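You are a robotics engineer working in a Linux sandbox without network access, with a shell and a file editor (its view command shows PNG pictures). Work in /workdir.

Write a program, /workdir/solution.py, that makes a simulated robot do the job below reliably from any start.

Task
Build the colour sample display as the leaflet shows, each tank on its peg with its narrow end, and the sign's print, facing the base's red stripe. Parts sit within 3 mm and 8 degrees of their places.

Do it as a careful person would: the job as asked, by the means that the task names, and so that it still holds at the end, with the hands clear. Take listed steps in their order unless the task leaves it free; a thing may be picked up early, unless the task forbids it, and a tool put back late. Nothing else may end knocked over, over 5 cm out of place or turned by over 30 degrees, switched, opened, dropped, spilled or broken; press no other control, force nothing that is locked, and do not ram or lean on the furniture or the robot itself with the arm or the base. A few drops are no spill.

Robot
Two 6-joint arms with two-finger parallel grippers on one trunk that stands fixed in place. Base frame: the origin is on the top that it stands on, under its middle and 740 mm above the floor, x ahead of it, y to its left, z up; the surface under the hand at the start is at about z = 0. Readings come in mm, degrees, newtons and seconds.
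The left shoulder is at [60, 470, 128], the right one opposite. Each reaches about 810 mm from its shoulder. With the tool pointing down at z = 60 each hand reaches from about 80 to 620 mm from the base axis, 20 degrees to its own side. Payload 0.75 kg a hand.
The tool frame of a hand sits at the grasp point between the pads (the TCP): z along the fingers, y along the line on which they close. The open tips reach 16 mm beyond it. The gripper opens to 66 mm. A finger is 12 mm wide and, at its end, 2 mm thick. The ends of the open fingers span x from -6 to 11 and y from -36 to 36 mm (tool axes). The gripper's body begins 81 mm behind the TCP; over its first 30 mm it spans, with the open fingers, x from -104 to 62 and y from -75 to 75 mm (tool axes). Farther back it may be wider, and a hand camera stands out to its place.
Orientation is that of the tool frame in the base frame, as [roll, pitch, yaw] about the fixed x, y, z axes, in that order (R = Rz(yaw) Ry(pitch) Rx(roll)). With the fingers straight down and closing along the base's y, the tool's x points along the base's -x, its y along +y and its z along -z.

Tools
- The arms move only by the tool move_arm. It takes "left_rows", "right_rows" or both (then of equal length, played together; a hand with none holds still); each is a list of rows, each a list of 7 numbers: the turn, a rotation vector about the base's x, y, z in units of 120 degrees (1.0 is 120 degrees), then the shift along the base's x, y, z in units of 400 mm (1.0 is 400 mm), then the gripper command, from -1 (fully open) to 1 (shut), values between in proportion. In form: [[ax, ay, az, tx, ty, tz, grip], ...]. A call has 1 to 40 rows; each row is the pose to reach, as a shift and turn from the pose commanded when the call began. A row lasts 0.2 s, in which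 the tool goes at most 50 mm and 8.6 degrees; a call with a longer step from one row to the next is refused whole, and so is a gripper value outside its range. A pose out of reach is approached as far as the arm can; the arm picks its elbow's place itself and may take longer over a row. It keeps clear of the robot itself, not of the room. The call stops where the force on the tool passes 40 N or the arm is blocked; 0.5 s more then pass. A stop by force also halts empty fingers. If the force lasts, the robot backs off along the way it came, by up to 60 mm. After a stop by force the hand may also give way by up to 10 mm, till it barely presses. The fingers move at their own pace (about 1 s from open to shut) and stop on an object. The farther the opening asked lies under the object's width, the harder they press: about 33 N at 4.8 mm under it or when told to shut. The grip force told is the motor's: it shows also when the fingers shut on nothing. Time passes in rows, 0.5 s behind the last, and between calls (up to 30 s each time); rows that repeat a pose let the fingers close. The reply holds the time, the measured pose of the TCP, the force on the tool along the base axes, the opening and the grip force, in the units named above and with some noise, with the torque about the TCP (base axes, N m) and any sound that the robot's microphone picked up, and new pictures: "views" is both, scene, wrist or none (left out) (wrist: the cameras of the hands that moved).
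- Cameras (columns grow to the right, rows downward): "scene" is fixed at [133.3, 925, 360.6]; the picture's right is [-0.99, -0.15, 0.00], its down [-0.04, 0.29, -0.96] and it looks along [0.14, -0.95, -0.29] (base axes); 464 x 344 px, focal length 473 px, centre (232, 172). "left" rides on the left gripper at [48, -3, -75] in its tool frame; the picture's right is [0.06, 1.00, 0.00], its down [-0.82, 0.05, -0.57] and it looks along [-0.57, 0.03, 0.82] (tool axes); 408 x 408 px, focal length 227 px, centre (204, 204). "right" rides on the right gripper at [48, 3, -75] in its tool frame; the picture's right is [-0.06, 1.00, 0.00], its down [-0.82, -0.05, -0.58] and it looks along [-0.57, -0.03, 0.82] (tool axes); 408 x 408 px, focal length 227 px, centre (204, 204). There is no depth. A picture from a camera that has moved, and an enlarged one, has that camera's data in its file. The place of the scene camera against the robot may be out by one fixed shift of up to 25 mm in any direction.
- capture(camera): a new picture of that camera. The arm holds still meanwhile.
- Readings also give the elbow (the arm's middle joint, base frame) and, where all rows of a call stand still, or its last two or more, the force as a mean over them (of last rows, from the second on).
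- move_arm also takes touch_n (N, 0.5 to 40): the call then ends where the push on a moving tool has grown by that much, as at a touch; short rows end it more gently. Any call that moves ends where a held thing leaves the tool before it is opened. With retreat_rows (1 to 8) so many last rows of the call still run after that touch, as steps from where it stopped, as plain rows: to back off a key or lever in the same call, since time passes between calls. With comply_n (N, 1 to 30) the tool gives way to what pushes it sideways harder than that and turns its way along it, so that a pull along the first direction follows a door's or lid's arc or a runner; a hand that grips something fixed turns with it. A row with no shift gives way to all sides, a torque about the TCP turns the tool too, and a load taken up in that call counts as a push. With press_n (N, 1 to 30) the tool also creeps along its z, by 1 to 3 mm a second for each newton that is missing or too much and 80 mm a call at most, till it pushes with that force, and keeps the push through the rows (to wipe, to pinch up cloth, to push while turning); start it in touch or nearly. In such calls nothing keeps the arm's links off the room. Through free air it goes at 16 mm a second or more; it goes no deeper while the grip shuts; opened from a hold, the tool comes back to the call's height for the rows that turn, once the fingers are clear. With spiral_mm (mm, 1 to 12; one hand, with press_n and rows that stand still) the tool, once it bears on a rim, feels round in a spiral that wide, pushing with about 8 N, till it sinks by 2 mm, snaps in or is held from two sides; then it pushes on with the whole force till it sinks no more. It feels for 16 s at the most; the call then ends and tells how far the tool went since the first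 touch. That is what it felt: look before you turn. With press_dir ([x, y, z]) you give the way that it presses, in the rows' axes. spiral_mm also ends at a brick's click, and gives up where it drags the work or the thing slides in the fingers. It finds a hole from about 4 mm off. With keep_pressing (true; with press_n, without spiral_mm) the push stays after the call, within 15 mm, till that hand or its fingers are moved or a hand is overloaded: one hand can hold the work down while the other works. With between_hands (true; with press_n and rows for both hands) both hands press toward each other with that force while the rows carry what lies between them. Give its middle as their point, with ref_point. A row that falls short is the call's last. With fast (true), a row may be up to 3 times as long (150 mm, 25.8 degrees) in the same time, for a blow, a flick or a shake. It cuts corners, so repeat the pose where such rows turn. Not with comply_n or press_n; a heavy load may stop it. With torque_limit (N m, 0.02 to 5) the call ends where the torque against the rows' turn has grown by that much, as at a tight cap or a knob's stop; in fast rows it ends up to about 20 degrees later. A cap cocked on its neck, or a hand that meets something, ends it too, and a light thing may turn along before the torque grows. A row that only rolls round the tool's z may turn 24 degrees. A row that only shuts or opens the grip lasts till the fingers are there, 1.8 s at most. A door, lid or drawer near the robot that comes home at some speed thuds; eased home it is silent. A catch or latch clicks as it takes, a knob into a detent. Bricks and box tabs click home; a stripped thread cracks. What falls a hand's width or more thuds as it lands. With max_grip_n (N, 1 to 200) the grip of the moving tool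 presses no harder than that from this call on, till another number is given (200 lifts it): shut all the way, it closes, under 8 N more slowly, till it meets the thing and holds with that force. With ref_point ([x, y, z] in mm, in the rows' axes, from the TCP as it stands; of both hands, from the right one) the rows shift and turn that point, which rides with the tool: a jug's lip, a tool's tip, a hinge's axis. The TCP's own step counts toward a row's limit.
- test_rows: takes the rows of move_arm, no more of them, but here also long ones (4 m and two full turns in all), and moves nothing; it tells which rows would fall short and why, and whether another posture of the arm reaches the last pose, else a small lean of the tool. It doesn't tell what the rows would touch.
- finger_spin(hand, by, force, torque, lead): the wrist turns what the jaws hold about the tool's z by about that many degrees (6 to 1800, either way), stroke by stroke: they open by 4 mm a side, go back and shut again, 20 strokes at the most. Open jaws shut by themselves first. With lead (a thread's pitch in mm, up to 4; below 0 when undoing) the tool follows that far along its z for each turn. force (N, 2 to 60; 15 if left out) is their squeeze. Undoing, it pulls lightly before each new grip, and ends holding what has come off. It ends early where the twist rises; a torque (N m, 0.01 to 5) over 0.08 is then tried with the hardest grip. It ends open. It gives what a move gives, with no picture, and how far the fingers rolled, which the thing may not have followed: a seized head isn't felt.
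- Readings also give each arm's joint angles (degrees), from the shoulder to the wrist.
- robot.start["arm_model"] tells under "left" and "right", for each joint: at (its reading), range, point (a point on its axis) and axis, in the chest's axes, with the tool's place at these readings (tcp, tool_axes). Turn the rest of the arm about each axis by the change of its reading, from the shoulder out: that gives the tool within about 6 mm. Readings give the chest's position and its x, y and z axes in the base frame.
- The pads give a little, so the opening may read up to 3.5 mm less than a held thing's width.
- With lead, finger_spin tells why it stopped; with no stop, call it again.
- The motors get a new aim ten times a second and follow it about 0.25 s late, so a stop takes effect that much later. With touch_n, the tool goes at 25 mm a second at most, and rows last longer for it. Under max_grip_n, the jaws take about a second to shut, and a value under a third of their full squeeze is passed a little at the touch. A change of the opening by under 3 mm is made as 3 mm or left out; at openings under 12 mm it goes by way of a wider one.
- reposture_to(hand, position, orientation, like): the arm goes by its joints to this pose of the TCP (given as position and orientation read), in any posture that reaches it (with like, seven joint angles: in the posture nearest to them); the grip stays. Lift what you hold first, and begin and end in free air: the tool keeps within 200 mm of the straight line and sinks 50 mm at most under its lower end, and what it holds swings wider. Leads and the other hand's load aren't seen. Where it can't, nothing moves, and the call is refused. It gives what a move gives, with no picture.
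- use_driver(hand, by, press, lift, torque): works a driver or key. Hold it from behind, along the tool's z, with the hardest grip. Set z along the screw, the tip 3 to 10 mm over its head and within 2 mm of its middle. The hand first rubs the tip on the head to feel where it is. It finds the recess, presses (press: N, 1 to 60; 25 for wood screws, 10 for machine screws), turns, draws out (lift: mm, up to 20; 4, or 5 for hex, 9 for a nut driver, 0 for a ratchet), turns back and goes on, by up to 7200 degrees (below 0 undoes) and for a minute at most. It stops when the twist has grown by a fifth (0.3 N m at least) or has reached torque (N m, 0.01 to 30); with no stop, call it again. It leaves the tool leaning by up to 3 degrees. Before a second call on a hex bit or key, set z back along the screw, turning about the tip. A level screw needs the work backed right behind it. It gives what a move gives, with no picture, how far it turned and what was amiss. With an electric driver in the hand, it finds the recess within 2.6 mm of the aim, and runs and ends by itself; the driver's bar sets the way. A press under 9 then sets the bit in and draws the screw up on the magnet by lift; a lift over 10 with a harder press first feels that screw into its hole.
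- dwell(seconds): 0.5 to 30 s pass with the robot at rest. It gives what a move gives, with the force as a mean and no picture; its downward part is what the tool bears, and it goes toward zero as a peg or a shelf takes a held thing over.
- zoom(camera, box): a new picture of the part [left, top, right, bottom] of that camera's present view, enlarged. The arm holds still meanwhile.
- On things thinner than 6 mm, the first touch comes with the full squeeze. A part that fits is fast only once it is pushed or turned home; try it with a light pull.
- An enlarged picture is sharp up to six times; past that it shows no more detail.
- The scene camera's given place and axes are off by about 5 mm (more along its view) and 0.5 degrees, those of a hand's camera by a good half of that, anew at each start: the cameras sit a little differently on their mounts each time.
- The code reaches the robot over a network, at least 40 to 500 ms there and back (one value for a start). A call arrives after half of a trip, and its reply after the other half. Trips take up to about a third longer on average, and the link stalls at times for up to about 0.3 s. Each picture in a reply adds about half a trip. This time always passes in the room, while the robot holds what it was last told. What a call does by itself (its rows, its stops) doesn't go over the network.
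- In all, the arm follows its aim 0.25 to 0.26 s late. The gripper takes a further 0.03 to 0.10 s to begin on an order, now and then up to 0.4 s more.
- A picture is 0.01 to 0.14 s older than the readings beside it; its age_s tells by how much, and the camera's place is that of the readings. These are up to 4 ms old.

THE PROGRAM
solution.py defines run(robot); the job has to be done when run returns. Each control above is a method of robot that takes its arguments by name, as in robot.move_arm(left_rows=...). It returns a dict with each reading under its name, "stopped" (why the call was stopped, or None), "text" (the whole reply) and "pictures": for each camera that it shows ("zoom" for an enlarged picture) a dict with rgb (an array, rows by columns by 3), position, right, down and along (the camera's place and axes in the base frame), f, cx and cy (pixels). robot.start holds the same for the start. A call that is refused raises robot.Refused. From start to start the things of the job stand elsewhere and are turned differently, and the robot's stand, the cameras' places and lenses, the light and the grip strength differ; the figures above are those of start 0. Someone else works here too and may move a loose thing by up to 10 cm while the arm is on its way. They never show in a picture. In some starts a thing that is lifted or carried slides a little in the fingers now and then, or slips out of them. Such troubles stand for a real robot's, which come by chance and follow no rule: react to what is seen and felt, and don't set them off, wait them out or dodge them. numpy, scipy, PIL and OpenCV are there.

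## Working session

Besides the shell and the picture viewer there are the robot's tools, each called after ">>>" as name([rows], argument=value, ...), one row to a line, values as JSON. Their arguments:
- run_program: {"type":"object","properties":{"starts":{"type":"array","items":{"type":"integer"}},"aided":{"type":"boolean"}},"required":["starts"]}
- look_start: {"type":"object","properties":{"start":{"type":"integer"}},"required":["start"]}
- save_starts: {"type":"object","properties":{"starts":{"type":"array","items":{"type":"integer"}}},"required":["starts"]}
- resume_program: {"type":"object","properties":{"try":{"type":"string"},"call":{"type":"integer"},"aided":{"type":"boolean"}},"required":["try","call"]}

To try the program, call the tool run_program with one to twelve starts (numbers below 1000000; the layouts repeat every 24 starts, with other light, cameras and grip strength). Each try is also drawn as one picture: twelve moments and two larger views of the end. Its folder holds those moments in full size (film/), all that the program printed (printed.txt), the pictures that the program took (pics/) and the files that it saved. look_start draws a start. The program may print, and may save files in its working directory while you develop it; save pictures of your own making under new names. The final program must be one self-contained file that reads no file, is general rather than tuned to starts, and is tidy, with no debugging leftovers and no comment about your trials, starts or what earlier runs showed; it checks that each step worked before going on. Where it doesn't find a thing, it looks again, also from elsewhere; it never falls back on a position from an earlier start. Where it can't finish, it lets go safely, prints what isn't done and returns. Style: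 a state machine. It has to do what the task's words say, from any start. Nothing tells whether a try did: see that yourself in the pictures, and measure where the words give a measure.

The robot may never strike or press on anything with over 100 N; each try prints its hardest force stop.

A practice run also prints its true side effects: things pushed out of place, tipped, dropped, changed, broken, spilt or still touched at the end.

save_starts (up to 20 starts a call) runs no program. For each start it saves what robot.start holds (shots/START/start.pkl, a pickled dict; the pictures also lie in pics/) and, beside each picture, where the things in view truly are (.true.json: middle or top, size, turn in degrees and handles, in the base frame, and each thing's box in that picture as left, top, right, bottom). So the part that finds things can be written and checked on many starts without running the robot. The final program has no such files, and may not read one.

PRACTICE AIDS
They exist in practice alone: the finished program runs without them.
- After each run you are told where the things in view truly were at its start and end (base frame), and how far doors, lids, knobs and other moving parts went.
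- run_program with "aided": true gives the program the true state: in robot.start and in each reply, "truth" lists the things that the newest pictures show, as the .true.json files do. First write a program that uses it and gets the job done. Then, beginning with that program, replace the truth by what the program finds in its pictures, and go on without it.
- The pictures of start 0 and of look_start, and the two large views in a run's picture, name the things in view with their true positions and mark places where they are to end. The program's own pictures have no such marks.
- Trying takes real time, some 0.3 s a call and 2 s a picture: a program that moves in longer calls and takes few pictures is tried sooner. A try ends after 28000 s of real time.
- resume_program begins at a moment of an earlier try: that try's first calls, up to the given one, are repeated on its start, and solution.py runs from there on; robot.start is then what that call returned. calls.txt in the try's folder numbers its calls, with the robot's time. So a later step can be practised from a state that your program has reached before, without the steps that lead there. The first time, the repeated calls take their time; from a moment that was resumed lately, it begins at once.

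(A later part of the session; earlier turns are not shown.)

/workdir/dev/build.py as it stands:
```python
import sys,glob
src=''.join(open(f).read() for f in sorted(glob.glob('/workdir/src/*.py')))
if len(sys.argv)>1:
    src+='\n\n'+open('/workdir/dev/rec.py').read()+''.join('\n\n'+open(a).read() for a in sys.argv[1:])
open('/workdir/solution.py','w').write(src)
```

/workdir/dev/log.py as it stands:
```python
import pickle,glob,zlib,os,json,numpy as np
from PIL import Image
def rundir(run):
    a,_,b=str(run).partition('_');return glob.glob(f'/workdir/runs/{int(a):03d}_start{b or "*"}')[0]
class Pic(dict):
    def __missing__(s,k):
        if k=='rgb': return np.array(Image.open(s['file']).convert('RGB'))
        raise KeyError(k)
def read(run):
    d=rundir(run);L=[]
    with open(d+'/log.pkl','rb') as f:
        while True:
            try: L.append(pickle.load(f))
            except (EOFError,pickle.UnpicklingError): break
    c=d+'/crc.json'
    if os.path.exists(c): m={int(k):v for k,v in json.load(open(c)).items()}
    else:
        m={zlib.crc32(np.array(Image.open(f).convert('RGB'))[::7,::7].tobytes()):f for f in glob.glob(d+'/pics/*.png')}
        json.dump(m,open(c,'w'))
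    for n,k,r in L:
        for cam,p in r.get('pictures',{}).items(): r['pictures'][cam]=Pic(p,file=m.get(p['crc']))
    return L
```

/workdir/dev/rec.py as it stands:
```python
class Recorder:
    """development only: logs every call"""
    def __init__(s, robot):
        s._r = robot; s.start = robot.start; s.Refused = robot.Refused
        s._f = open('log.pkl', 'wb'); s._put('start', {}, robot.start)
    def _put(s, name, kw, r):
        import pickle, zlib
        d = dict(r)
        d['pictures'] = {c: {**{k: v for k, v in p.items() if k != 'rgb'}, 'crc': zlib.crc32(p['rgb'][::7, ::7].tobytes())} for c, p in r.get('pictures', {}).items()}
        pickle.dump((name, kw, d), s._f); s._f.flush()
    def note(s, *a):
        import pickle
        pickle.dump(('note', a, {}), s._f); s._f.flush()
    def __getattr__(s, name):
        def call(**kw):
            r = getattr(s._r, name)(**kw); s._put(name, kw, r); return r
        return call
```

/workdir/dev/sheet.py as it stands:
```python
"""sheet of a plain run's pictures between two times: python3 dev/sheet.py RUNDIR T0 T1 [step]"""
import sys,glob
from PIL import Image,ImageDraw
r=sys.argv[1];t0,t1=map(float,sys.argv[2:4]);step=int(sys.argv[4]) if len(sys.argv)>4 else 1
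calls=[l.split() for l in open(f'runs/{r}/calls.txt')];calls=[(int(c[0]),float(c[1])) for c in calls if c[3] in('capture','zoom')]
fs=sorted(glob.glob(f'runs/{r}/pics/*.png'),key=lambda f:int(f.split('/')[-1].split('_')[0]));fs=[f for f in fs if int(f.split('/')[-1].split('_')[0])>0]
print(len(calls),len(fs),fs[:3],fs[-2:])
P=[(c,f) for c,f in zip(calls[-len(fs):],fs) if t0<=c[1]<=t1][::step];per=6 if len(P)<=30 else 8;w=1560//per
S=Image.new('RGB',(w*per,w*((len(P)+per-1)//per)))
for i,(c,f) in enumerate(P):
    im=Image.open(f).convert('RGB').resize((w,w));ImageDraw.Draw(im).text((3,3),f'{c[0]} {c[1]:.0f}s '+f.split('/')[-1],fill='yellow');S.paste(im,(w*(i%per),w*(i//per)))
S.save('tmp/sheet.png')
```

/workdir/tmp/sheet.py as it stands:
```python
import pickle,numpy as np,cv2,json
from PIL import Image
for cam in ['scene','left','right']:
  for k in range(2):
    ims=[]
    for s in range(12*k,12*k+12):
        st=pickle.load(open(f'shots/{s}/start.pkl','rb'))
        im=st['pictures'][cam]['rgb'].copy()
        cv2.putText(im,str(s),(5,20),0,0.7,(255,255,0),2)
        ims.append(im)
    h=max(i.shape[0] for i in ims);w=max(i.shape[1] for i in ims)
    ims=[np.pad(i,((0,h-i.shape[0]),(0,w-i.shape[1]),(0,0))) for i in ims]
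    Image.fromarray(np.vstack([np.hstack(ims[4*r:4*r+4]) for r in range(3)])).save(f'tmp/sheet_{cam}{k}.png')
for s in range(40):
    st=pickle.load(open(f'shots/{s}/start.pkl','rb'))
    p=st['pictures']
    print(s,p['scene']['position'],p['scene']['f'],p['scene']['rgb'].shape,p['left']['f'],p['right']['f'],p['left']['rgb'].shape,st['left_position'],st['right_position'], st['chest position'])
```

>>> run_program(starts=[189,190], aided=true)

```text
start 189: the program ran to its end; ended at 1259 s after 688 calls; force stops 0; side effects: none; picture: runs/031_start189/film.png
truly, at the start (base frame, mm): black display base middle [377.0, 57.0, 10.0], turned 84.0 degrees; stepped side panel middle [351.0, 377.0, 64.0], turned -92.0 degrees; stepped side panel middle [353.0, 422.0, 64.0], turned -92.0 degrees; pegged shelf middle [341.0, 257.0, 23.0], turned 2.0 degrees; pegged shelf middle [342.0, -166.0, 23.0], turned 2.0 degrees; red sample tank middle [128.0, -252.0, 13.0], turned -84.0 degrees; orange sample tank middle [358.0, -413.0, 13.0], turned -82.0 degrees; yellow sample tank middle [530.0, -351.0, 13.0], turned 114.0 degrees; green sample tank middle [97.0, -326.0, 13.0], turned 3.0 degrees; blue sample tank middle [243.0, -418.0, 13.0], turned 0.0 degrees; purple sample tank middle [351.0, -310.0, 13.0], turned 48.0 degrees; black sample tank middle [116.0, -75.0, 13.0], turned -20.0 degrees; white sample tank middle [180.0, -61.0, 13.0], turned 177.0 degrees; teal header sign middle [340.0, 333.0, 40.0], turned -2.0 degrees; shelf rest middle [342.0, -166.0, 8.0], turned 2.0 degrees; sample display leaflet middle [621.0, 8.0, 133.0], turned -90.0 degrees
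truly, at the end (base frame, mm): black display base middle [377.0, 57.0, 10.0], turned 84.0 degrees; stepped side panel middle [356.0, -56.0, 66.0], turned 84.0 degrees; stepped side panel middle [381.0, 171.0, 66.0], turned 84.0 degrees; pegged shelf middle [350.0, 60.0, 95.0], turned 84.0 degrees; pegged shelf middle [414.0, 52.0, 57.0], turned 84.0 degrees; red sample tank middle [405.0, -28.0, 69.0], turned 84.0 degrees; orange sample tank middle [411.0, 25.0, 69.0], turned 85.0 degrees; yellow sample tank middle [417.0, 79.0, 69.0], turned 84.0 degrees; green sample tank middle [423.0, 132.0, 69.0], turned 84.0 degrees; blue sample tank middle [341.0, -21.0, 107.0], turned 82.0 degrees; purple sample tank middle [347.0, 33.0, 107.0], turned 86.0 degrees; black sample tank middle [353.0, 87.0, 107.0], turned 85.0 degrees; white sample tank middle [359.0, 140.0, 107.0], turned 84.0 degrees; teal header sign middle [308.0, 61.0, 132.0], turned 84.0 degrees; teal vinyl stripe middle [352.0, 536.0, 70.0], turned -180.0 degrees; slotted rack middle [342.0, 378.0, 9.0], turned -92.0 degrees

start 190: the program ran to its end; ended at 1224 s after 623 calls; force stops 0; side effects: none; picture: runs/031_start190/film.png
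truly, at the start (base frame, mm): black display base middle [276.0, 61.0, 10.0], turned 0.0 degrees; stepped side panel middle [413.0, 399.0, 64.0], turned -105.0 degrees; stepped side panel middle [425.0, 442.0, 64.0], turned -105.0 degrees; pegged shelf middle [295.0, 259.0, 23.0], turned 0.0 degrees; pegged shelf middle [339.0, -187.0, 23.0], turned -2.0 degrees; red sample tank middle [346.0, -304.0, 13.0], turned -92.0 degrees; orange sample tank middle [634.0, -213.0, 13.0], turned 125.0 degrees; yellow sample tank middle [436.0, -90.0, 13.0], turned -87.0 degrees; blue sample tank middle [315.0, -69.0, 13.0], turned 72.0 degrees; purple sample tank middle [290.0, -428.0, 13.0], turned -148.0 degrees; black sample tank middle [143.0, -141.0, 13.0], turned 173.0 degrees; white sample tank middle [550.0, -213.0, 13.0], turned 50.0 degrees; teal header sign middle [392.0, 358.0, 40.0], turned -15.0 degrees; shelf rest middle [295.0, 259.0, 8.0], turned 0.0 degrees; shelf rest middle [339.0, -187.0, 8.0], turned -2.0 degrees; sample display leaflet middle [581.0, 52.0, 133.0], turned -90.0 degrees
truly, at the end (base frame, mm): black display base middle [276.0, 62.0, 10.0], turned 0.0 degrees; stepped side panel middle [162.0, 71.0, 66.0], turned 0.0 degrees; stepped side panel middle [390.0, 70.0, 66.0], turned 0.0 degrees; pegged shelf middle [276.0, 25.0, 57.0], turned 180.0 degrees; pegged shelf middle [277.0, 90.0, 95.0], turned 0.0 degrees; orange sample tank middle [249.0, 26.0, 69.0], turned -3.0 degrees; yellow sample tank middle [303.0, 25.0, 69.0], turned -1.0 degrees; green sample tank middle [357.0, 24.0, 69.0], turned -1.0 degrees; purple sample tank middle [250.0, 90.0, 107.0], turned -1.0 degrees; black sample tank middle [304.0, 90.0, 107.0],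 turned -2.0 degrees; white sample tank middle [358.0, 89.0, 107.0], turned 0.0 degrees; teal header sign middle [275.0, 132.0, 132.0], turned 0.0 degrees; short black film piece middle [330.0, 612.0, 70.0], turned -180.0 degrees; slotted rack middle [404.0, 401.0, 9.0], turned -105.0 degrees; shelf rest middle [295.0, 259.0, 8.0], turned 0.0 degrees; liner block middle [409.0, 620.0, 35.0], turned -90.0 degrees
```

```bash
cd /workdir; for s in 189 190; do echo "--- $s"; grep -B4 -A14 "SETBACK" runs/031_start$s/trace.txt | cut -c1-200 | head -90; done; python3 dev/sheet.py 030_start189 220 345
```

```text
--- 189
--- 190
170 170 ['runs/030_start189/pics/002_left.png', 'runs/030_start189/pics/005_left.png', 'runs/030_start189/pics/008_left.png'] ['runs/030_start189/pics/770_zoom.png', 'runs/030_start189/pics/771_zoom.png']
```

View /workdir/tmp/sheet.png

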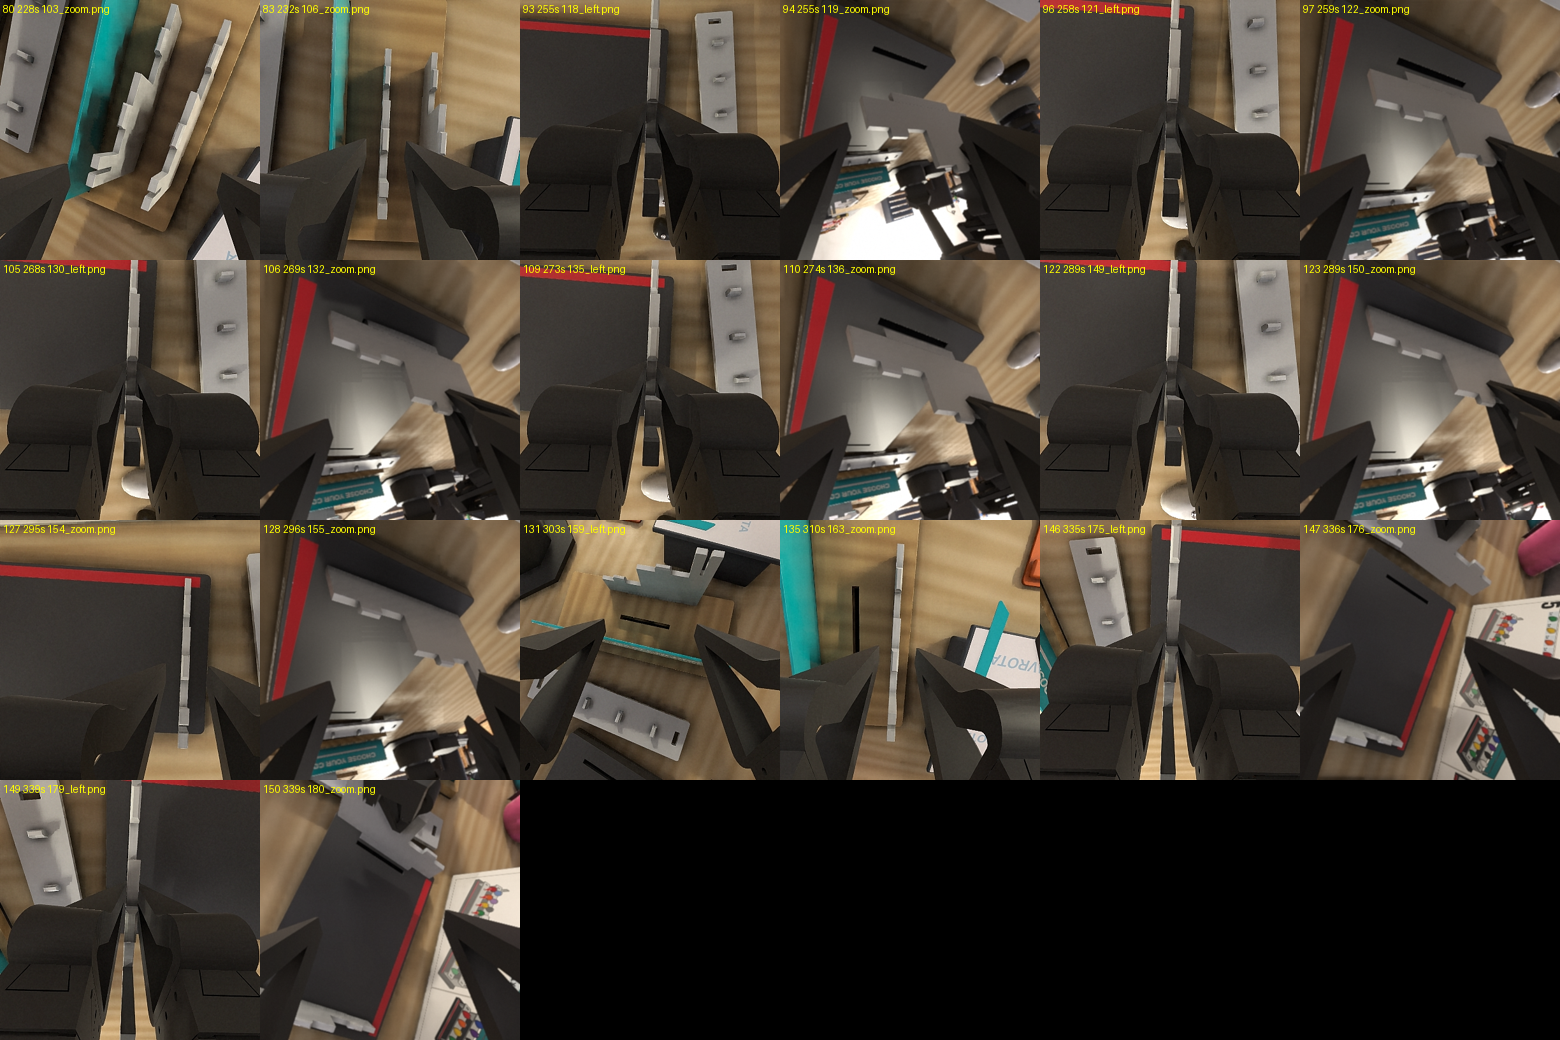

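```bash
cd /workdir && python3 dev/sheet.py 030_start189 1330 1480; tail -75 runs/030_start189/calls.txt | tr '\n' ';'
```

```text
170 170 ['runs/030_start189/pics/002_left.png', 'runs/030_start189/pics/005_left.png', 'runs/030_start189/pics/008_left.png'] ['runs/030_start189/pics/770_zoom.png', 'runs/030_start189/pics/771_zoom.png']
643 1361.8 s zoom;644 1364.3 s move_arm;645 1364.6 s zoom;646 1366.8 s move_arm;647 1368.2 s move_arm;648 1369.4 s move_arm;649 1370.7 s move_arm;650 1372.0 s move_arm;651 1373.2 s move_arm;652 1374.4 s move_arm;653 1375.7 s move_arm;654 1376.9 s move_arm;655 1377.4 s capture;656 1379.4 s move_arm;657 1381.2 s move_arm;658 1383.2 s move_arm;659 1383.6 s zoom;660 1385.8 s move_arm;661 1394.0 s move_arm;662 1394.3 s zoom;663 1396.4 s move_arm;664 1399.5 s move_arm;665 1399.8 s zoom;666 1401.9 s move_arm;667 1403.2 s move_arm;668 1404.4 s move_arm;669 1405.6 s move_arm;670 1407.0 s move_arm;671 1408.8 s move_arm;672 1410.6 s move_arm;673 1413.2 s move_arm;674 1415.5 s move_arm;675 1416.8 s move_arm;676 1421.5 s move_arm;677 1421.8 s capture;678 1422.4 s capture;679 1422.8 s zoom;680 1426.5 s move_arm;681 1426.8 s capture;682 1427.3 s zoom;683 1427.8 s zoom;684 1430.5 s move_arm;685 1431.7 s move_arm;686 1433.0 s move_arm;687 1434.2 s move_arm;688 1435.4 s move_arm;689 1436.6 s move_arm;690 1437.8 s move_arm;691 1439.2 s move_arm;692 1439.6 s capture;693 1440.0 s zoom;694 1440.5 s zoom;695 1443.4 s move_arm;696 1444.6 s move_arm;697 1445.8 s move_arm;698 1447.3 s move_arm;699 1448.5 s move_arm;700 1448.8 s capture;701 1449.3 s zoom;702 1449.9 s zoom;703 1452.4 s move_arm;704 1452.7 s capture;705 1453.2 s zoom;706 1453.7 s zoom;707 1456.3 s move_arm;708 1457.5 s move_arm;709 1459.5 s move_arm;710 1459.8 s zoom;711 1460.3 s zoom;712 1460.8 s zoom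;713 1461.3 s zoom;714 1461.8 s zoom;715 1462.3 s zoom;716 1469.0 s move_arm;717 1472.5 s move_arm;
```

View /workdir/tmp/sheet.png

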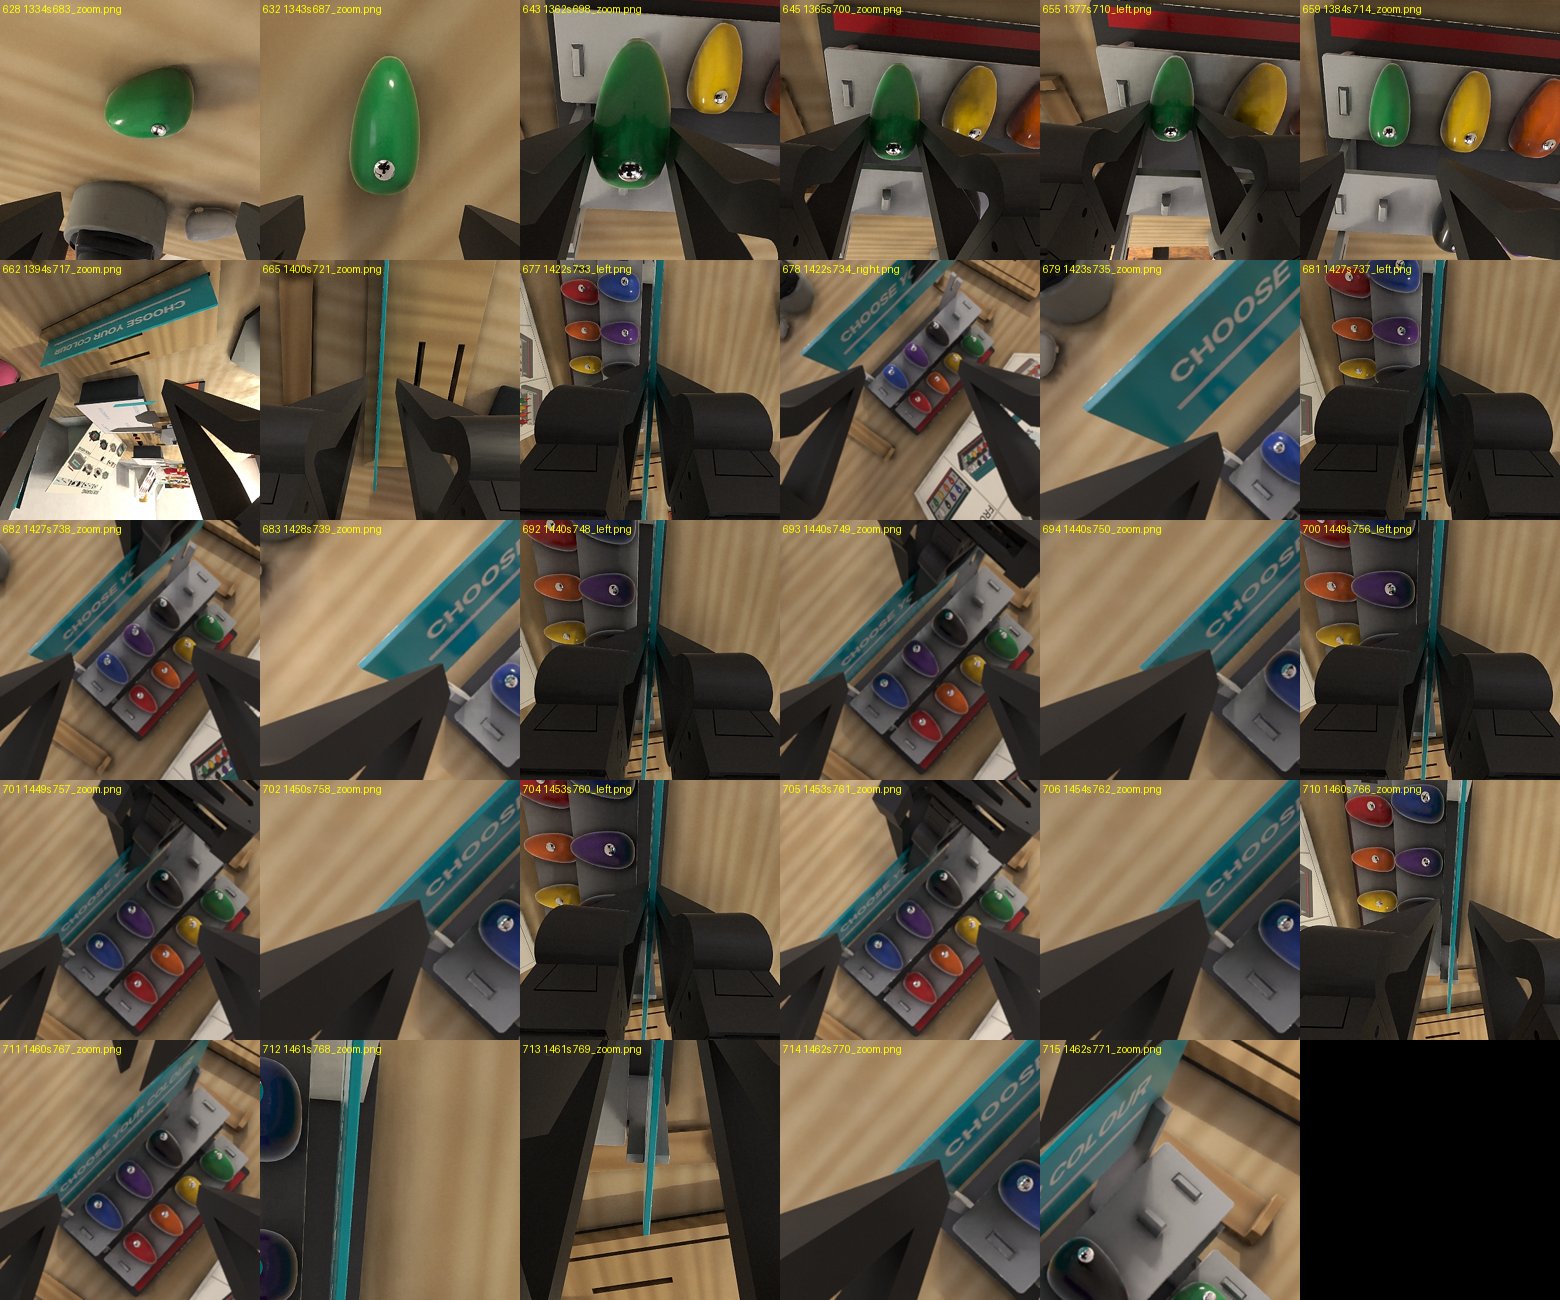

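```bash
cd /workdir && awk '/== find_part sign/{p=1} p' runs/031_start189/trace.txt | sed -E 's/slid \[[^]]*\] //; s/\(array\(//' | cut -c1-200; cat > dev/judge.py <<'EOF'
"""offsets of all parts from their places, from truth lines pasted in a file"""
import re,sys,numpy as np
for line in open(sys.argv[1]):
    if line.startswith('start'): print(line[:60].strip());continue
    T=[(n.strip(),np.array(eval(p)),float(y)) for n,p,y in re.findall(r'([a-z ]+) middle (\[[^]]*\]), turned (-?[\d.]+)',line.split('mm):')[1])]
    _,B,yaw=next(t for t in T if 'display base' in t[0]);c,s=np.cos(np.radians(yaw)),np.sin(np.radians(yaw))
    for n,p,y in T:
        d=p-B;l=np.array([c*d[0]+s*d[1],-s*d[0]+c*d[1],p[2]])
        if 'header' in n: print('   sign',(l-(0,70,132)).round(1))
EOF
cd dev; cp ../solution.py ../tmp/sol_traced.py; python3 build.py >/dev/null; sed -n 1,20p lib.py
```

```text
[577 1090s] == find_part sign
[580 1097s]  recognise sign True [336.1 333.1   2.3] y-2.4 t0.7 d [-1.1 -0.3 -0.  -1.  -1.1 -0.7] q [0.97] 0.1s
[580 1097s]  plan ('1.8', 'left', 'D', 3, array([ 0. ,  0. , 45.3]), 'lean 15', 'goal [302.7  64.2  95.9]') 0.2s
[580 1097s] == pick sign
[583 1103s]  recognise sign True [335.7 333.    2. ] y-2.3 t0.6 d [ 0.4  0.6  0.1 -0.4 -0.  -0.2] q [0.97] 0.1s
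[586 1108s]   settle 2 steps, off 0.9 F 2.1
[587 1109s]   closed 1.9
[589 1112s]  plan ('0.8', 'left', 'D', 3, array([-0.9,  0. , 45.4]), 'lean 15', 'goal [302.7  64.2  95.9]') 0.1s
[589 1112s] == seat sign
[596 1131s]   observer True 2.4s
[599 1131s]   gauge a0.84/272/1.1 a0.78/1194/1.4 q 0.89/634 rel [-0.3 -0.8  0.1  0.2 -0.8 77.1] true [-0.1, -1.6, 78. ]), 1) 3 sx 0.74 1.7s
[603 1135s]   gauge a0.91/281/1.4 a0.80/1131/1.2 q 0.82/566 rel [ 0.1 -0.2 -0.2 -0.8 -0.9 41.6] true [-1.1, -1.7, 42. ]), 0) 3 sx 0.75 1.7s
[607 1144s]   settle 4 steps, off 0.7 F 1.7
[612 1150s]   press 5 steps [ 0.9 -1.8  0. ] -3.0 F [-1.2  1.3  3.1]
[615 1150s]   gauge a0.88/222/1.5 a0.70/925/4.5 q 0.90/630 rel [-0.4  5.4  0.5 -2.7 -1.5 16.4] true [-2.1, -1.8, 18. ]), 5) 3 sx 0.84 4.9s
[620 1160s]   gauge a0.93/276/1.4 a0.79/1095/0.9 q 0.87/643 rel [ 1.3  1.7 -0.3 -5.   0.9 45.6] true [-4.1, -2.1, 46. ]), 1) 3 sx 0.86 2.4s
[622 1166s]   settle 2 steps, off 0.6 F 2.5
[629 1175s]   press 7 steps [-0.5 -0.6  0. ] -2.8 F [ 0.3 -2.1  5.9]
[632 1175s]   gauge a0.95/232/1.0 a0.74/941/1.2 q 0.94/603 rel [-1.  -5.  -0.3  2.9 -1.1 16.5] true [-0.1, -1.6, 18. ]), 5) 3 sx 1.15 2.7s
[637 1182s]   gauge a0.74/197/2.9 a0.80/1137/1.2 q 0.90/615 rel [-0.6 -0.2  0.3  1.2  0.7 44.5] true [ 0.7, -0.5, 45. ]), 0) 3 sx 1.01 1.7s
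[641 1191s]   settle 4 steps, off 1.1 F 1.4
[648 1200s]   press 7 steps [ 0.4 -2.6  0. ] -2.4 F [-1.3 -1.1  5.4]
[651 1200s]   gauge a0.91/230/1.1 a0.66/856/3.4 q 0.91/628 rel [ 0.1  5.3  0.4 -4.7 -1.1 17. ] true [-4.1, -2.1, 18. ]), 5) 3 sx 0.94 5.9s
[656 1210s]   gauge a0.93/229/0.8 a0.78/1034/1.2 q 0.87/586 rel [-0.3  0.9 -0.1 -0.3 -1.4 44.6] true [-3.1, -2. , 45. ]), 1) 3 sx 1.05 1.8s
[659 1217s]   settle 3 steps, off 0.7 F 3.1
[665 1225s]   press 6 steps [ 0.3 -0.7  0. ] -3.1 F [ 0.  -0.2  0.8]
[668 1225s]   gauge a0.93/229/1.0 a0.80/1015/1.1 q 0.88/575 rel [ 0.4  0.6  0.  -1.6  0.1 15.8] true [-4.2, -1.1, 17. ]), 1) 3 sx 0.95 1.6s
[672 1233s]   press 4 steps [-0.5 -0.5  0. ] -3.1 F [-2.7  1.5  0.8]
[675 1233s]   gauge a0.93/183/0.7 a0.82/1016/1.2 q 0.89/566 rel [ 0.1  0.1  0.1 -0.4  0.5  3.3] true [-3.2, -1. ,  4. ]), 0) 3 sx 0.99 1.4s
[684 1240s]   gauge a0.92/913/0.7 a0.81/1261/1.1 q 0.90/1576 rel [-0.4 -0.2  0.  -0.4 -0.2  0. ] true [-3.2, -1. ,  0. ]), 0) 6 sx 0.39 3.0s
[684 1240s]   confirm True
[684 1240s] == finish 
[688 1258s] END 13 cpu 190
import sys,glob,os
sys.path[:0]=['/workdir/dev','/workdir/tmp']
exec(compile(''.join(open(f).read() for f in sorted(glob.glob('/workdir/src/*.py'))),'/workdir/tmp/all.py','exec'))
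open('/workdir/tmp/all.py','w').write(''.join(open(f).read() for f in sorted(glob.glob('/workdir/src/*.py'))))
import log,time,pickle,json
from mont import mont
np.set_printoptions(precision=2,suppress=True,linewidth=200)
def camT(p):
    u,_,v=np.linalg.svd(np.array([p['right'],p['down'],p['along']],float).T);return pose(p['position'],u@v)
def draw(view,bodies,k=1,others=(),sp=4):
    im=cv2.resize(view.rgb,None,fx=k,fy=k,interpolation=cv2.INTER_CUBIC)
    for i,(sh,T) in enumerate(bodies):
        P,n=outline(view,sh,T,[b for j,b in enumerate(bodies) if j!=i]+list(others),sp)
        if not len(P): continue
        uv=view.project(apply(T,P));o,w=view.edges_across(uv,n,2)
        for u,oo,ww in zip(uv,o,w):
            x,y=np.round((u+.5)*k-.5).astype(int);im[y:y+1+(k>1),x:x+1+(k>1)]=(0,255,0) if ww>.3 and abs(oo)<1.2 else (255,0,255)
    return im
```

```bash
cd /workdir; wc -l src/*.py; ls dev | head -100; ls runs | tail -30
```

```text
   124 src/a_geom.py
   215 src/b_shapes.py
   282 src/c_fit.py
   343 src/d_arm.py
   185 src/e_find.py
   203 src/f_cell.py
    71 src/g_calibrate.py
   293 src/h_scout.py
   268 src/i_plan.py
   152 src/j_gauge.py
   185 src/k_hands.py
   169 src/l_builder.py
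  2490 total
build.py
c1.py
c2.py
c3.py
c4.py
c5.py
d1.py
d2.py
d3.py
e1.py
ed.py
f1.py
f2.py
f3.py
fake.py
g1.py
g2.py
g3.py
g_base.py
g_panel.py
g_shelf.py
g_tank.py
judge.py
k0.py
l1.py
lastpics.py
lib.py
log.py
m1.py
mkres.py
p1.py
p2.py
p3.py
p4.py
p5.py
q1.py
q2.py
q3.py
q4.py
r1.py
r10.py
r11.py
r2.py
r3.py
r4.py
r5.py
r6.py
r7.py
r8.py
r9.py
rec.py
replay.py
res.py
s1.py
s2.py
s3.py
s4.py
s5.py
s6.py
sheet.py
sl.py
sl2.py
sl3.py
sm.py
t1.py
t2.py
t3.py
t4.py
t5.py
t6.py
t7.py
u1.py
u2.py
u3.py
u4.py
u5.py
u6.py
u7.py
v0.py
v1.py
v2.py
v3.py
v4.py
v5.py
v6.py
w1.py
w2.py
x1.py
x10.py
x11.py
x12.py
x2.py
x3.py
x4.py
x5.py
x6.py
x7.py
x8.py
x9.py
y1.py
027_start180
027_start181
027_start182
027_start183
028_start151
028_start159
028_start161
028_start163
028_start169
028_start180
029_start151
029_start159
029_start161
029_start163
029_start169
029_start180
030_start184
030_start185
030_start186
030_start187
030_start188
030_start189
030_start190
030_start191
030_start192
030_start193
030_start194
030_start195
031_start189
031_start190
```

```bash
cd /workdir; cat src/i_plan.py
```

```text
# ----------------------------------------------------------------------------------------------
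# Planning: which hand holds a part how, and whether it has to change hands on the way to its place
# ----------------------------------------------------------------------------------------------
HOVER = 76.0
HANDOVER_COST, RELAY_COST = 7.0, 9.0
PANEL_BALANCE = np.array([0, 14, 33])
PANEL_PINCHES = np.vstack([grid([0], (-58, -28), [15]), grid([0], (8, 30), [40]), grid([0], (-2, 14, 32, 60), [51])])
SHELF_PINCHES = grid(range(-75, 76, 25), [0], [0])
Hold = collections.namedtuple('Hold', 'arm grasp width firm')
Plan = collections.namedtuple('Plan', 'cost hold goal taker rest', defaults=(None, None))
SIGHT_LINE = np.linspace((42, 0, -62, 0), (22, 0, -20, 0), 5)


class Holds:
    """Ways to hold a shape where it has this width: the tool's poses in its frame, the least awkward first.

    Only firm holds will do for seating. The others serve to get the part into a better position.
    """

    def __init__(self, width, firm, poses, costs):
        order = np.argsort(costs)[:np.isfinite(costs).sum()]
        self.width, self.firm, self.poses, self.costs = width, firm, np.array(poses)[order], np.array(costs)[order]

    def rated(self, extra):
        return Holds(self.width, self.firm, self.poses, self.costs + extra)

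    def hold(self, arm, k=0):
        return Hold(arm, self.poses[k], self.width, self.firm)


def present_hold(arm):
    return arm.hold._replace(grasp=arm.grasp)


def only(hold):
    return Holds(hold.width, hold.firm, [hold.grasp], [0])


def opening_for(width):
    return min(width + 15, MAX_OPENING)


def off_the_table(tools, width):
    """The tool poses, raised a little where the finger tips would be under the table's top."""
    tips = apply(tools, np.vstack(fingers_at(opening_for(width), FINGER[:4])))
    return shifted(tools, np.multiply.outer(np.clip(-0.7 - tips[..., 2].min(-1), 0, 3.5), Z))


def clear_of(part, tools, width):
    """At which of the tool poses, given in the part's frame, the open hand is off the part."""
    return gaps(placed(tools, hand_spheres(opening_for(width))), [(part.shape, np.eye(4))]) > 11


def way_in(tools):
    """From where the hand comes to take a part: above, but in the plane of its pads and with the part in view."""
    angle = np.minimum(np.arctan2(-tools[..., 2, 0], -tools[..., 2, 2]), 25 * RAD)[..., None]
    return -tools[..., :3, 0] * np.sin(angle) - tools[..., :3, 2] * np.cos(angle)


def pinches(shape, width, axes, points, leans, rolls=(0,), cost=0):
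    """Holds at these points from above any of the axes, closing along their y, leaning about it and rolled off it.

    Leaning fingers take a shelf's thin edge with a corner only.
    """
    poses, costs, tips = [], [], np.vstack(fingers_at(opening_for(width), FINGER[:4]))
    balance = PANEL_BALANCE if shape is PANEL else shape.middle
    for frame, point, yaw, lean, roll in itertools.product(axes, np.array(points, float), (0, 180), leans, rolls):
        R = upright(yaw, lean, roll)
        dip = ((tips - PAD) @ R[2]).min() + TIP - PAD[2]
        poses.append(pose(point - frame @ (R @ PAD + dip * Z), frame @ R))
        askew = abs(lean) / 18 if shape is SHELF else ((lean + 8) / 35) ** 2
        along, _, above = (point - balance) @ frame / 40
        costs.append(cost + abs(roll) / 4 + askew + along ** 2 + max(above, 0))
    free = gaps(placed(np.array(poses), HAND_SPHERES), [(shape, np.eye(4))]) > 5
    return Holds(width, cost == 0, poses, np.where(free, costs, np.inf))


class Fitting:
    """How a shape is put in: its holds (the first for that), how deep it goes, and the points that have to meet."""

    def __init__(self, holds, depth, keys, weights=(1, 1, 0.3), aside=0.0):
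        self.holds, self.depth, self.keys = holds, depth, np.array(keys, float)
        self.weights, self.aside = weights, aside

    def approach(self, height):
        """The shift from the place at this height on the way in, in the base's axes."""
        return np.array([0, -self.aside * np.clip((height - self.depth - 4) / 10, 0, 1), height])


FITTINGS = {
    PANEL: Fitting([pinches(PANEL, 6, [rz(90)], PANEL_PINCHES, range(-75, 76, 15)),
                    pinches(PANEL, 6, [rz(90)], [(0, 61, 87)], range(-60, 61, 15), cost=1),
                    pinches(PANEL, 30, ry([-90, 90]) @ rz([-90, 90]), [(0, -64, 15)], range(-30, 31, 15), cost=1),
                    pinches(PANEL, 24, ry([-90, 90]), [(0, 61, 84)], range(-30, 31, 15), cost=2)],
                   13, [(0, -41, -13), (0, 39, -13)]),
    SHELF: Fitting([pinches(SHELF, 56, [np.eye(3)], SHELF_PINCHES - 4.5 * Z, range(-45, 46, 15)),
                    pinches(SHELF, 56, [np.eye(3)], SHELF_PINCHES - 8 * Z, range(-30, 31, 15), (-6, 6)).rated(4),
                    pinches(SHELF, 56, [rx(180)], SHELF_PINCHES - Z, range(-45, 46, 15), cost=1)],
                   8, [(-114, 0, -6), (114, 0, -6)], aside=7),
    SIGN: Fitting([pinches(SIGN, 3, [np.eye(3)], grid((-100, -70, -35, 0, 35, 70, 100), [0], [44]),
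                           range(-60, 61, 15))], 28, [(-114, 0, 0), (114, 0, 0)], (1, 0.6, 0.4)),
    TANK: Fitting([pinches(TANK, 29.5, [rz(90)], [(0, 8, 7)], range(-50, 51, 10)),
                   pinches(TANK, 29.5, [rz(90)], [(0, 8, 7)], range(-45, 46, 15), (-22, -12, 12, 22), cost=1),
                   pinches(TANK, 52, ry([0, 90, -90, 180]), [(0, 0, 7)], range(-49, 50, 7), (-10, 0, 10), cost=4)],
                  8.4, [(0, -8, 0), (0, 8, 0)])}


def pairings(part, gives, takes):
    """The cost of each of the first holds against each hold by which the other hand may take the part over."""
    if not len(gives.poses) or not len(takes.poses):
        return np.zeros((0, len(takes.poses)))
    ways = np.concatenate([takes.poses @ pose(-back * Z) for back in (0, HOVER / 2)])
    spheres = placed(ways, hand_spheres(opening_for(takes.width)))
    room = np.array([gaps(spheres, hand_bodies(grasp, opening_for(gives.width))).reshape(2, -1).min(0)
                     for grasp in gives.poses[:40]])
    clear = [clear_of(part, holds.poses @ pose(-HOVER * Z), holds.width) for holds in (gives, takes)]
    costs = gives.costs[:40, None] + takes.costs + 30 / np.maximum(room, 9) - 1
    return np.where((room > 9) & np.outer(clear[0][:40], clear[1]), costs, np.inf)


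class Planner:
    """A plan's goal is where the part goes with its hold: its place, a meeting with the taker, or a relay spot.

    At a relay spot the part is let go, and is expected to come to its rest.
    """

    def __init__(self, cell, scout):
        self.cell, self.scout = cell, scout
        self.failed = []

    def usable(self, arm, part, T, holds, taking=False, spare=1.0):
        """The holds with which the arm can leave the part at T, or take it, with the cost of doing so added."""
        if not len(holds.poses):
            return holds
        tools, obstacles = off_the_table(T @ holds.poses, holds.width), self.cell.obstacles(part)
        ups = way_in(tools) if taking else np.tile(Z, (len(tools), 1))
        outward = 5 * unit((T[:3, 3] - arm.shoulder) * (1, 1, 0))
        room = np.min([arm.room(shifted(tools, outward + shift)) for shift in (0, HOVER * ups, HOVER * Z)], 0)
        costs = np.full(len(tools), np.inf)
        clear = clear_of(part, inv(T) @ shifted(tools, HOVER * ups), holds.width)
        near = np.flatnonzero((room > 0.8 * spare - 0.5) & (tools[:, 2, 2] < -0.4) & clear)
        if len(near):
            stages = np.concatenate([shifted(tools[near], height * ups[near]) for height in (5, 22, 46, HOVER)])
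            qs, opening = arm.joints_for(stages), opening_for(holds.width)
            spheres = arm.spheres(qs, opening)
            gap = np.min([gaps(spheres, obstacles), 3 * heights(spheres), heights(spheres[:, :len(HAND_SPHERES)]) - 11,
                          arm.own_gaps(qs, opening)], 0).reshape(4, -1).min(0)
            sight = gaps(placed(tools[near], SIGHT_LINE), obstacles)
            awkward = 12 / np.maximum(room[near], 0.3) + 14 / np.maximum(gap, 0.5) + np.maximum(14 - sight, 0) / 3
            costs[near] = np.where(gap > 2 * spare - 1.5, awkward, np.inf)
        for other, hold in self.failed:
            if other is part and hold.arm is arm:
                costs += 3 * (abs(difference(holds.poses, hold.grasp)).max(1) < 12)
        return holds.rated(costs)

    def suits(self, part, T, hold):
        """Whether the part, if held, can be left at T by this hold, or else be taken there."""
        return len(self.usable(hold.arm, part, T, only(hold), part.holder is None, 0).poses) > 0

    def plan(self, part):
        """The cheapest plan that gets the part to its place, or None."""
        cell, families = self.cell, FITTINGS[part.shape].holds
        places = [cell.base.T @ part.place @ turn for turn in (np.eye(4), HALF_TURN)[:1 + (part.shape is SHELF)]]
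        if part.holder is None:
            sources = [(arm, self.usable(arm, part, part.T, holds, True)) for arm in cell.arms for holds in families]
        else:
            sources = [(part.holder, only(present_hold(part.holder)))]
        sources = sorted(((arm, holds) for arm, holds in sources if len(holds.poses)), key=lambda one: one[1].costs[0])
        plans = []
        for (arm, holds), place in itertools.product(sources, places):
            both = self.usable(arm, part, place, holds.rated(0 if holds.firm else np.inf))
            if len(both.poses):
                plans.append(Plan(both.costs[0], both.hold(arm), place))
        ends = [(arm, self.usable(arm, part, place, families[0])) for arm in cell.arms for place in places]
        for ways, extra, fit in ((self.handovers, HANDOVER_COST, part.shape is not TANK),
                                 (self.relays, RELAY_COST, part.shape in (TANK, SHELF)),
                                 (self.detours, 3 * HANDOVER_COST, part.shape is not TANK)):
            for source, end in itertools.product(sources, ends):
                least = source[1].costs[0] + end[1].costs.min(initial=np.inf) + extra
                if fit and least < min((plan.cost for plan in plans), default=np.inf) - 1:
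                    plans += [plan._replace(cost=plan.cost + extra) for plan in ways(part, *source, *end)]
        if not plans and part.shape in (TANK, SHELF):
            plans = self.rightings(part, sources)
        return min(plans, key=lambda plan: plan.cost, default=None)

    def handovers(self, part, giver, gives, taker, takes):
        if giver is taker:
            return []
        costs = pairings(part, gives, takes)
        for i, j in zip(*np.unravel_index(np.argsort(costs, axis=None)[:12], costs.shape)):
            give, take = gives.hold(giver, i), takes.hold(taker, j)
            meeting = self.meeting(part, give, take) if np.isfinite(costs[i, j]) else None
            if meeting is not None:
                return [Plan(costs[i, j], give, meeting, take)]
        return []

    def detours(self, part, giver, gives, taker, takes):
        """A hand-over to the other arm, from which the giver can take the part back by a better hold."""
        between = FITTINGS[part.shape].holds[0]
        if giver is not taker:
            return []
        onward = pairings(part, takes, between).min(0, initial=np.inf) - between.costs
        return self.handovers(part, giver, gives, giver.other, between.rated(onward))

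    def meeting(self, part, give, take):
        """A pose of the part in free air at which both arms have it by their holds, or None."""
        cell, size = self.cell, 8000
        R = Rotation.from_quat(cell.rng.standard_normal((size, 4))).as_matrix()
        poses = pose(cell.rng.uniform((180, -220, 130), (480, 220, 360), (size, 3)) - R @ part.shape.middle, R)
        stages = ((give, 0), (take, 0), (give, HOVER), (take, HOVER))
        for hold, back in stages:
            poses = poses[hold.arm.room(poses @ hold.grasp @ pose(-back * Z)) > 10]
        poses = poses[np.argsort(sum((poses @ hold.grasp)[:, 2, 2] for hold in (give, take)) + poses[:, 2, 3] / 500)]
        obstacles = cell.obstacles(part)
        for T in poses[:40]:
            qs = [hold.arm.joints_for(T @ hold.grasp @ pose(-back * Z)) for hold, back in stages]
            spheres = [hold.arm.spheres(q[None], opening_for(hold.width), apply(inv(hold.grasp), part.shape.skin))
                       for (hold, _), q in zip(stages, qs)]
            if (all(gaps(some, obstacles)[0] > MARGIN and heights(some)[0] > FLOOR_MARGIN for some in spheres[:2])
                    and all(gaps(hold.arm.spheres(q[None], MAX_OPENING), obstacles)[0] > MARGIN
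                            for (hold, _), q in zip(stages[2:], qs[2:]))
                    and all(gaps(spheres[k], stages[1 - k][0].arm.bodies(qs[1 - k])[3:])[0] > MARGIN for k in (0, 1))):
                return T
        return None

    def spots(self, part, arms):
        """Poses at which the part can lie on the bare table, the handiest for these arms first."""
        cell, size, kind = self.cell, 1500, KINDS[part.shape]
        places = cell.rng.uniform((60, -500, 0), (640, 400, 0), (size, 3)) - part.shape.corners[:, 2].min() * Z
        reach = np.max([np.linalg.norm(places - arm.shoulder, axis=1) for arm in arms], 0)
        poses = pose(places, rz(cell.rng.uniform(-180, 180, size)))
        poses = poses[np.argsort(np.maximum(reach, 520) + cell.rng.uniform(0, 40, size))]
        poses = poses[self.scout.bare(apply(poses, np.vstack([kind.inside, kind.around]))).all(1)][:200]
        return poses[gaps(placed(poses, np.pad(part.shape.skin, ((0, 0), (0, 1)))), cell.obstacles(part)) > 18]

    def resting_place(self, part):
        """Where the held part can be left: at its source, or on the table, upright or as it hangs. None if nowhere."""
        hold, spots = present_hold(part.holder), self.spots(part, [part.holder])[:60]
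        hanging, = lying(part.shape, upright(0) @ hold.grasp[:3, :3].T)
        poses = [part.source, *spots, *(pose(T[:3, 3] * (1, 1, 0), level(T)) @ hanging for T in spots)]
        return next((T for T in poses if self.suits(part, T, hold)), None)

    def relays(self, part, first, puts, second, takes):
        plans = []
        for T in self.spots(part, (first, second))[:50]:
            put = self.usable(first, part, T, puts)
            take = self.usable(second, part, T, takes, True) if len(put.poses) else put
            if len(take.poses):
                plans.append(Plan(put.costs[0] + take.costs[0] - 4, put.hold(first), T, rest=T))
                if len(plans) == 12:
                    break
        return plans

    def rightings(self, part, sources):
        """Plans that set the part down in the open as nearly upright as one hold allows. A tank rolls on by itself."""
        plans, spots = [], {arm: self.spots(part, [arm])[:20] for arm, _ in sources}
        for roll in range(0, 100 if part.shape is TANK else 1, 10):
            extra = roll / 10 + 8 * (roll > 45)
            if extra + 8 > min((plan.cost for plan in plans), default=np.inf):
                break
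            for (arm, holds), tipped in itertools.product(sources, lying(part.shape, ry(roll), ry(-roll))):
                for rest in spots[arm]:
                    T = pose(rest[:3, 3] * (1, 1, 0), level(rest)) @ tipped
                    put = self.usable(arm, part, T, holds)
                    plans += [Plan(cost + extra, put.hold(arm), T, rest=rest) for cost in put.costs[:1]]
        return plans
```

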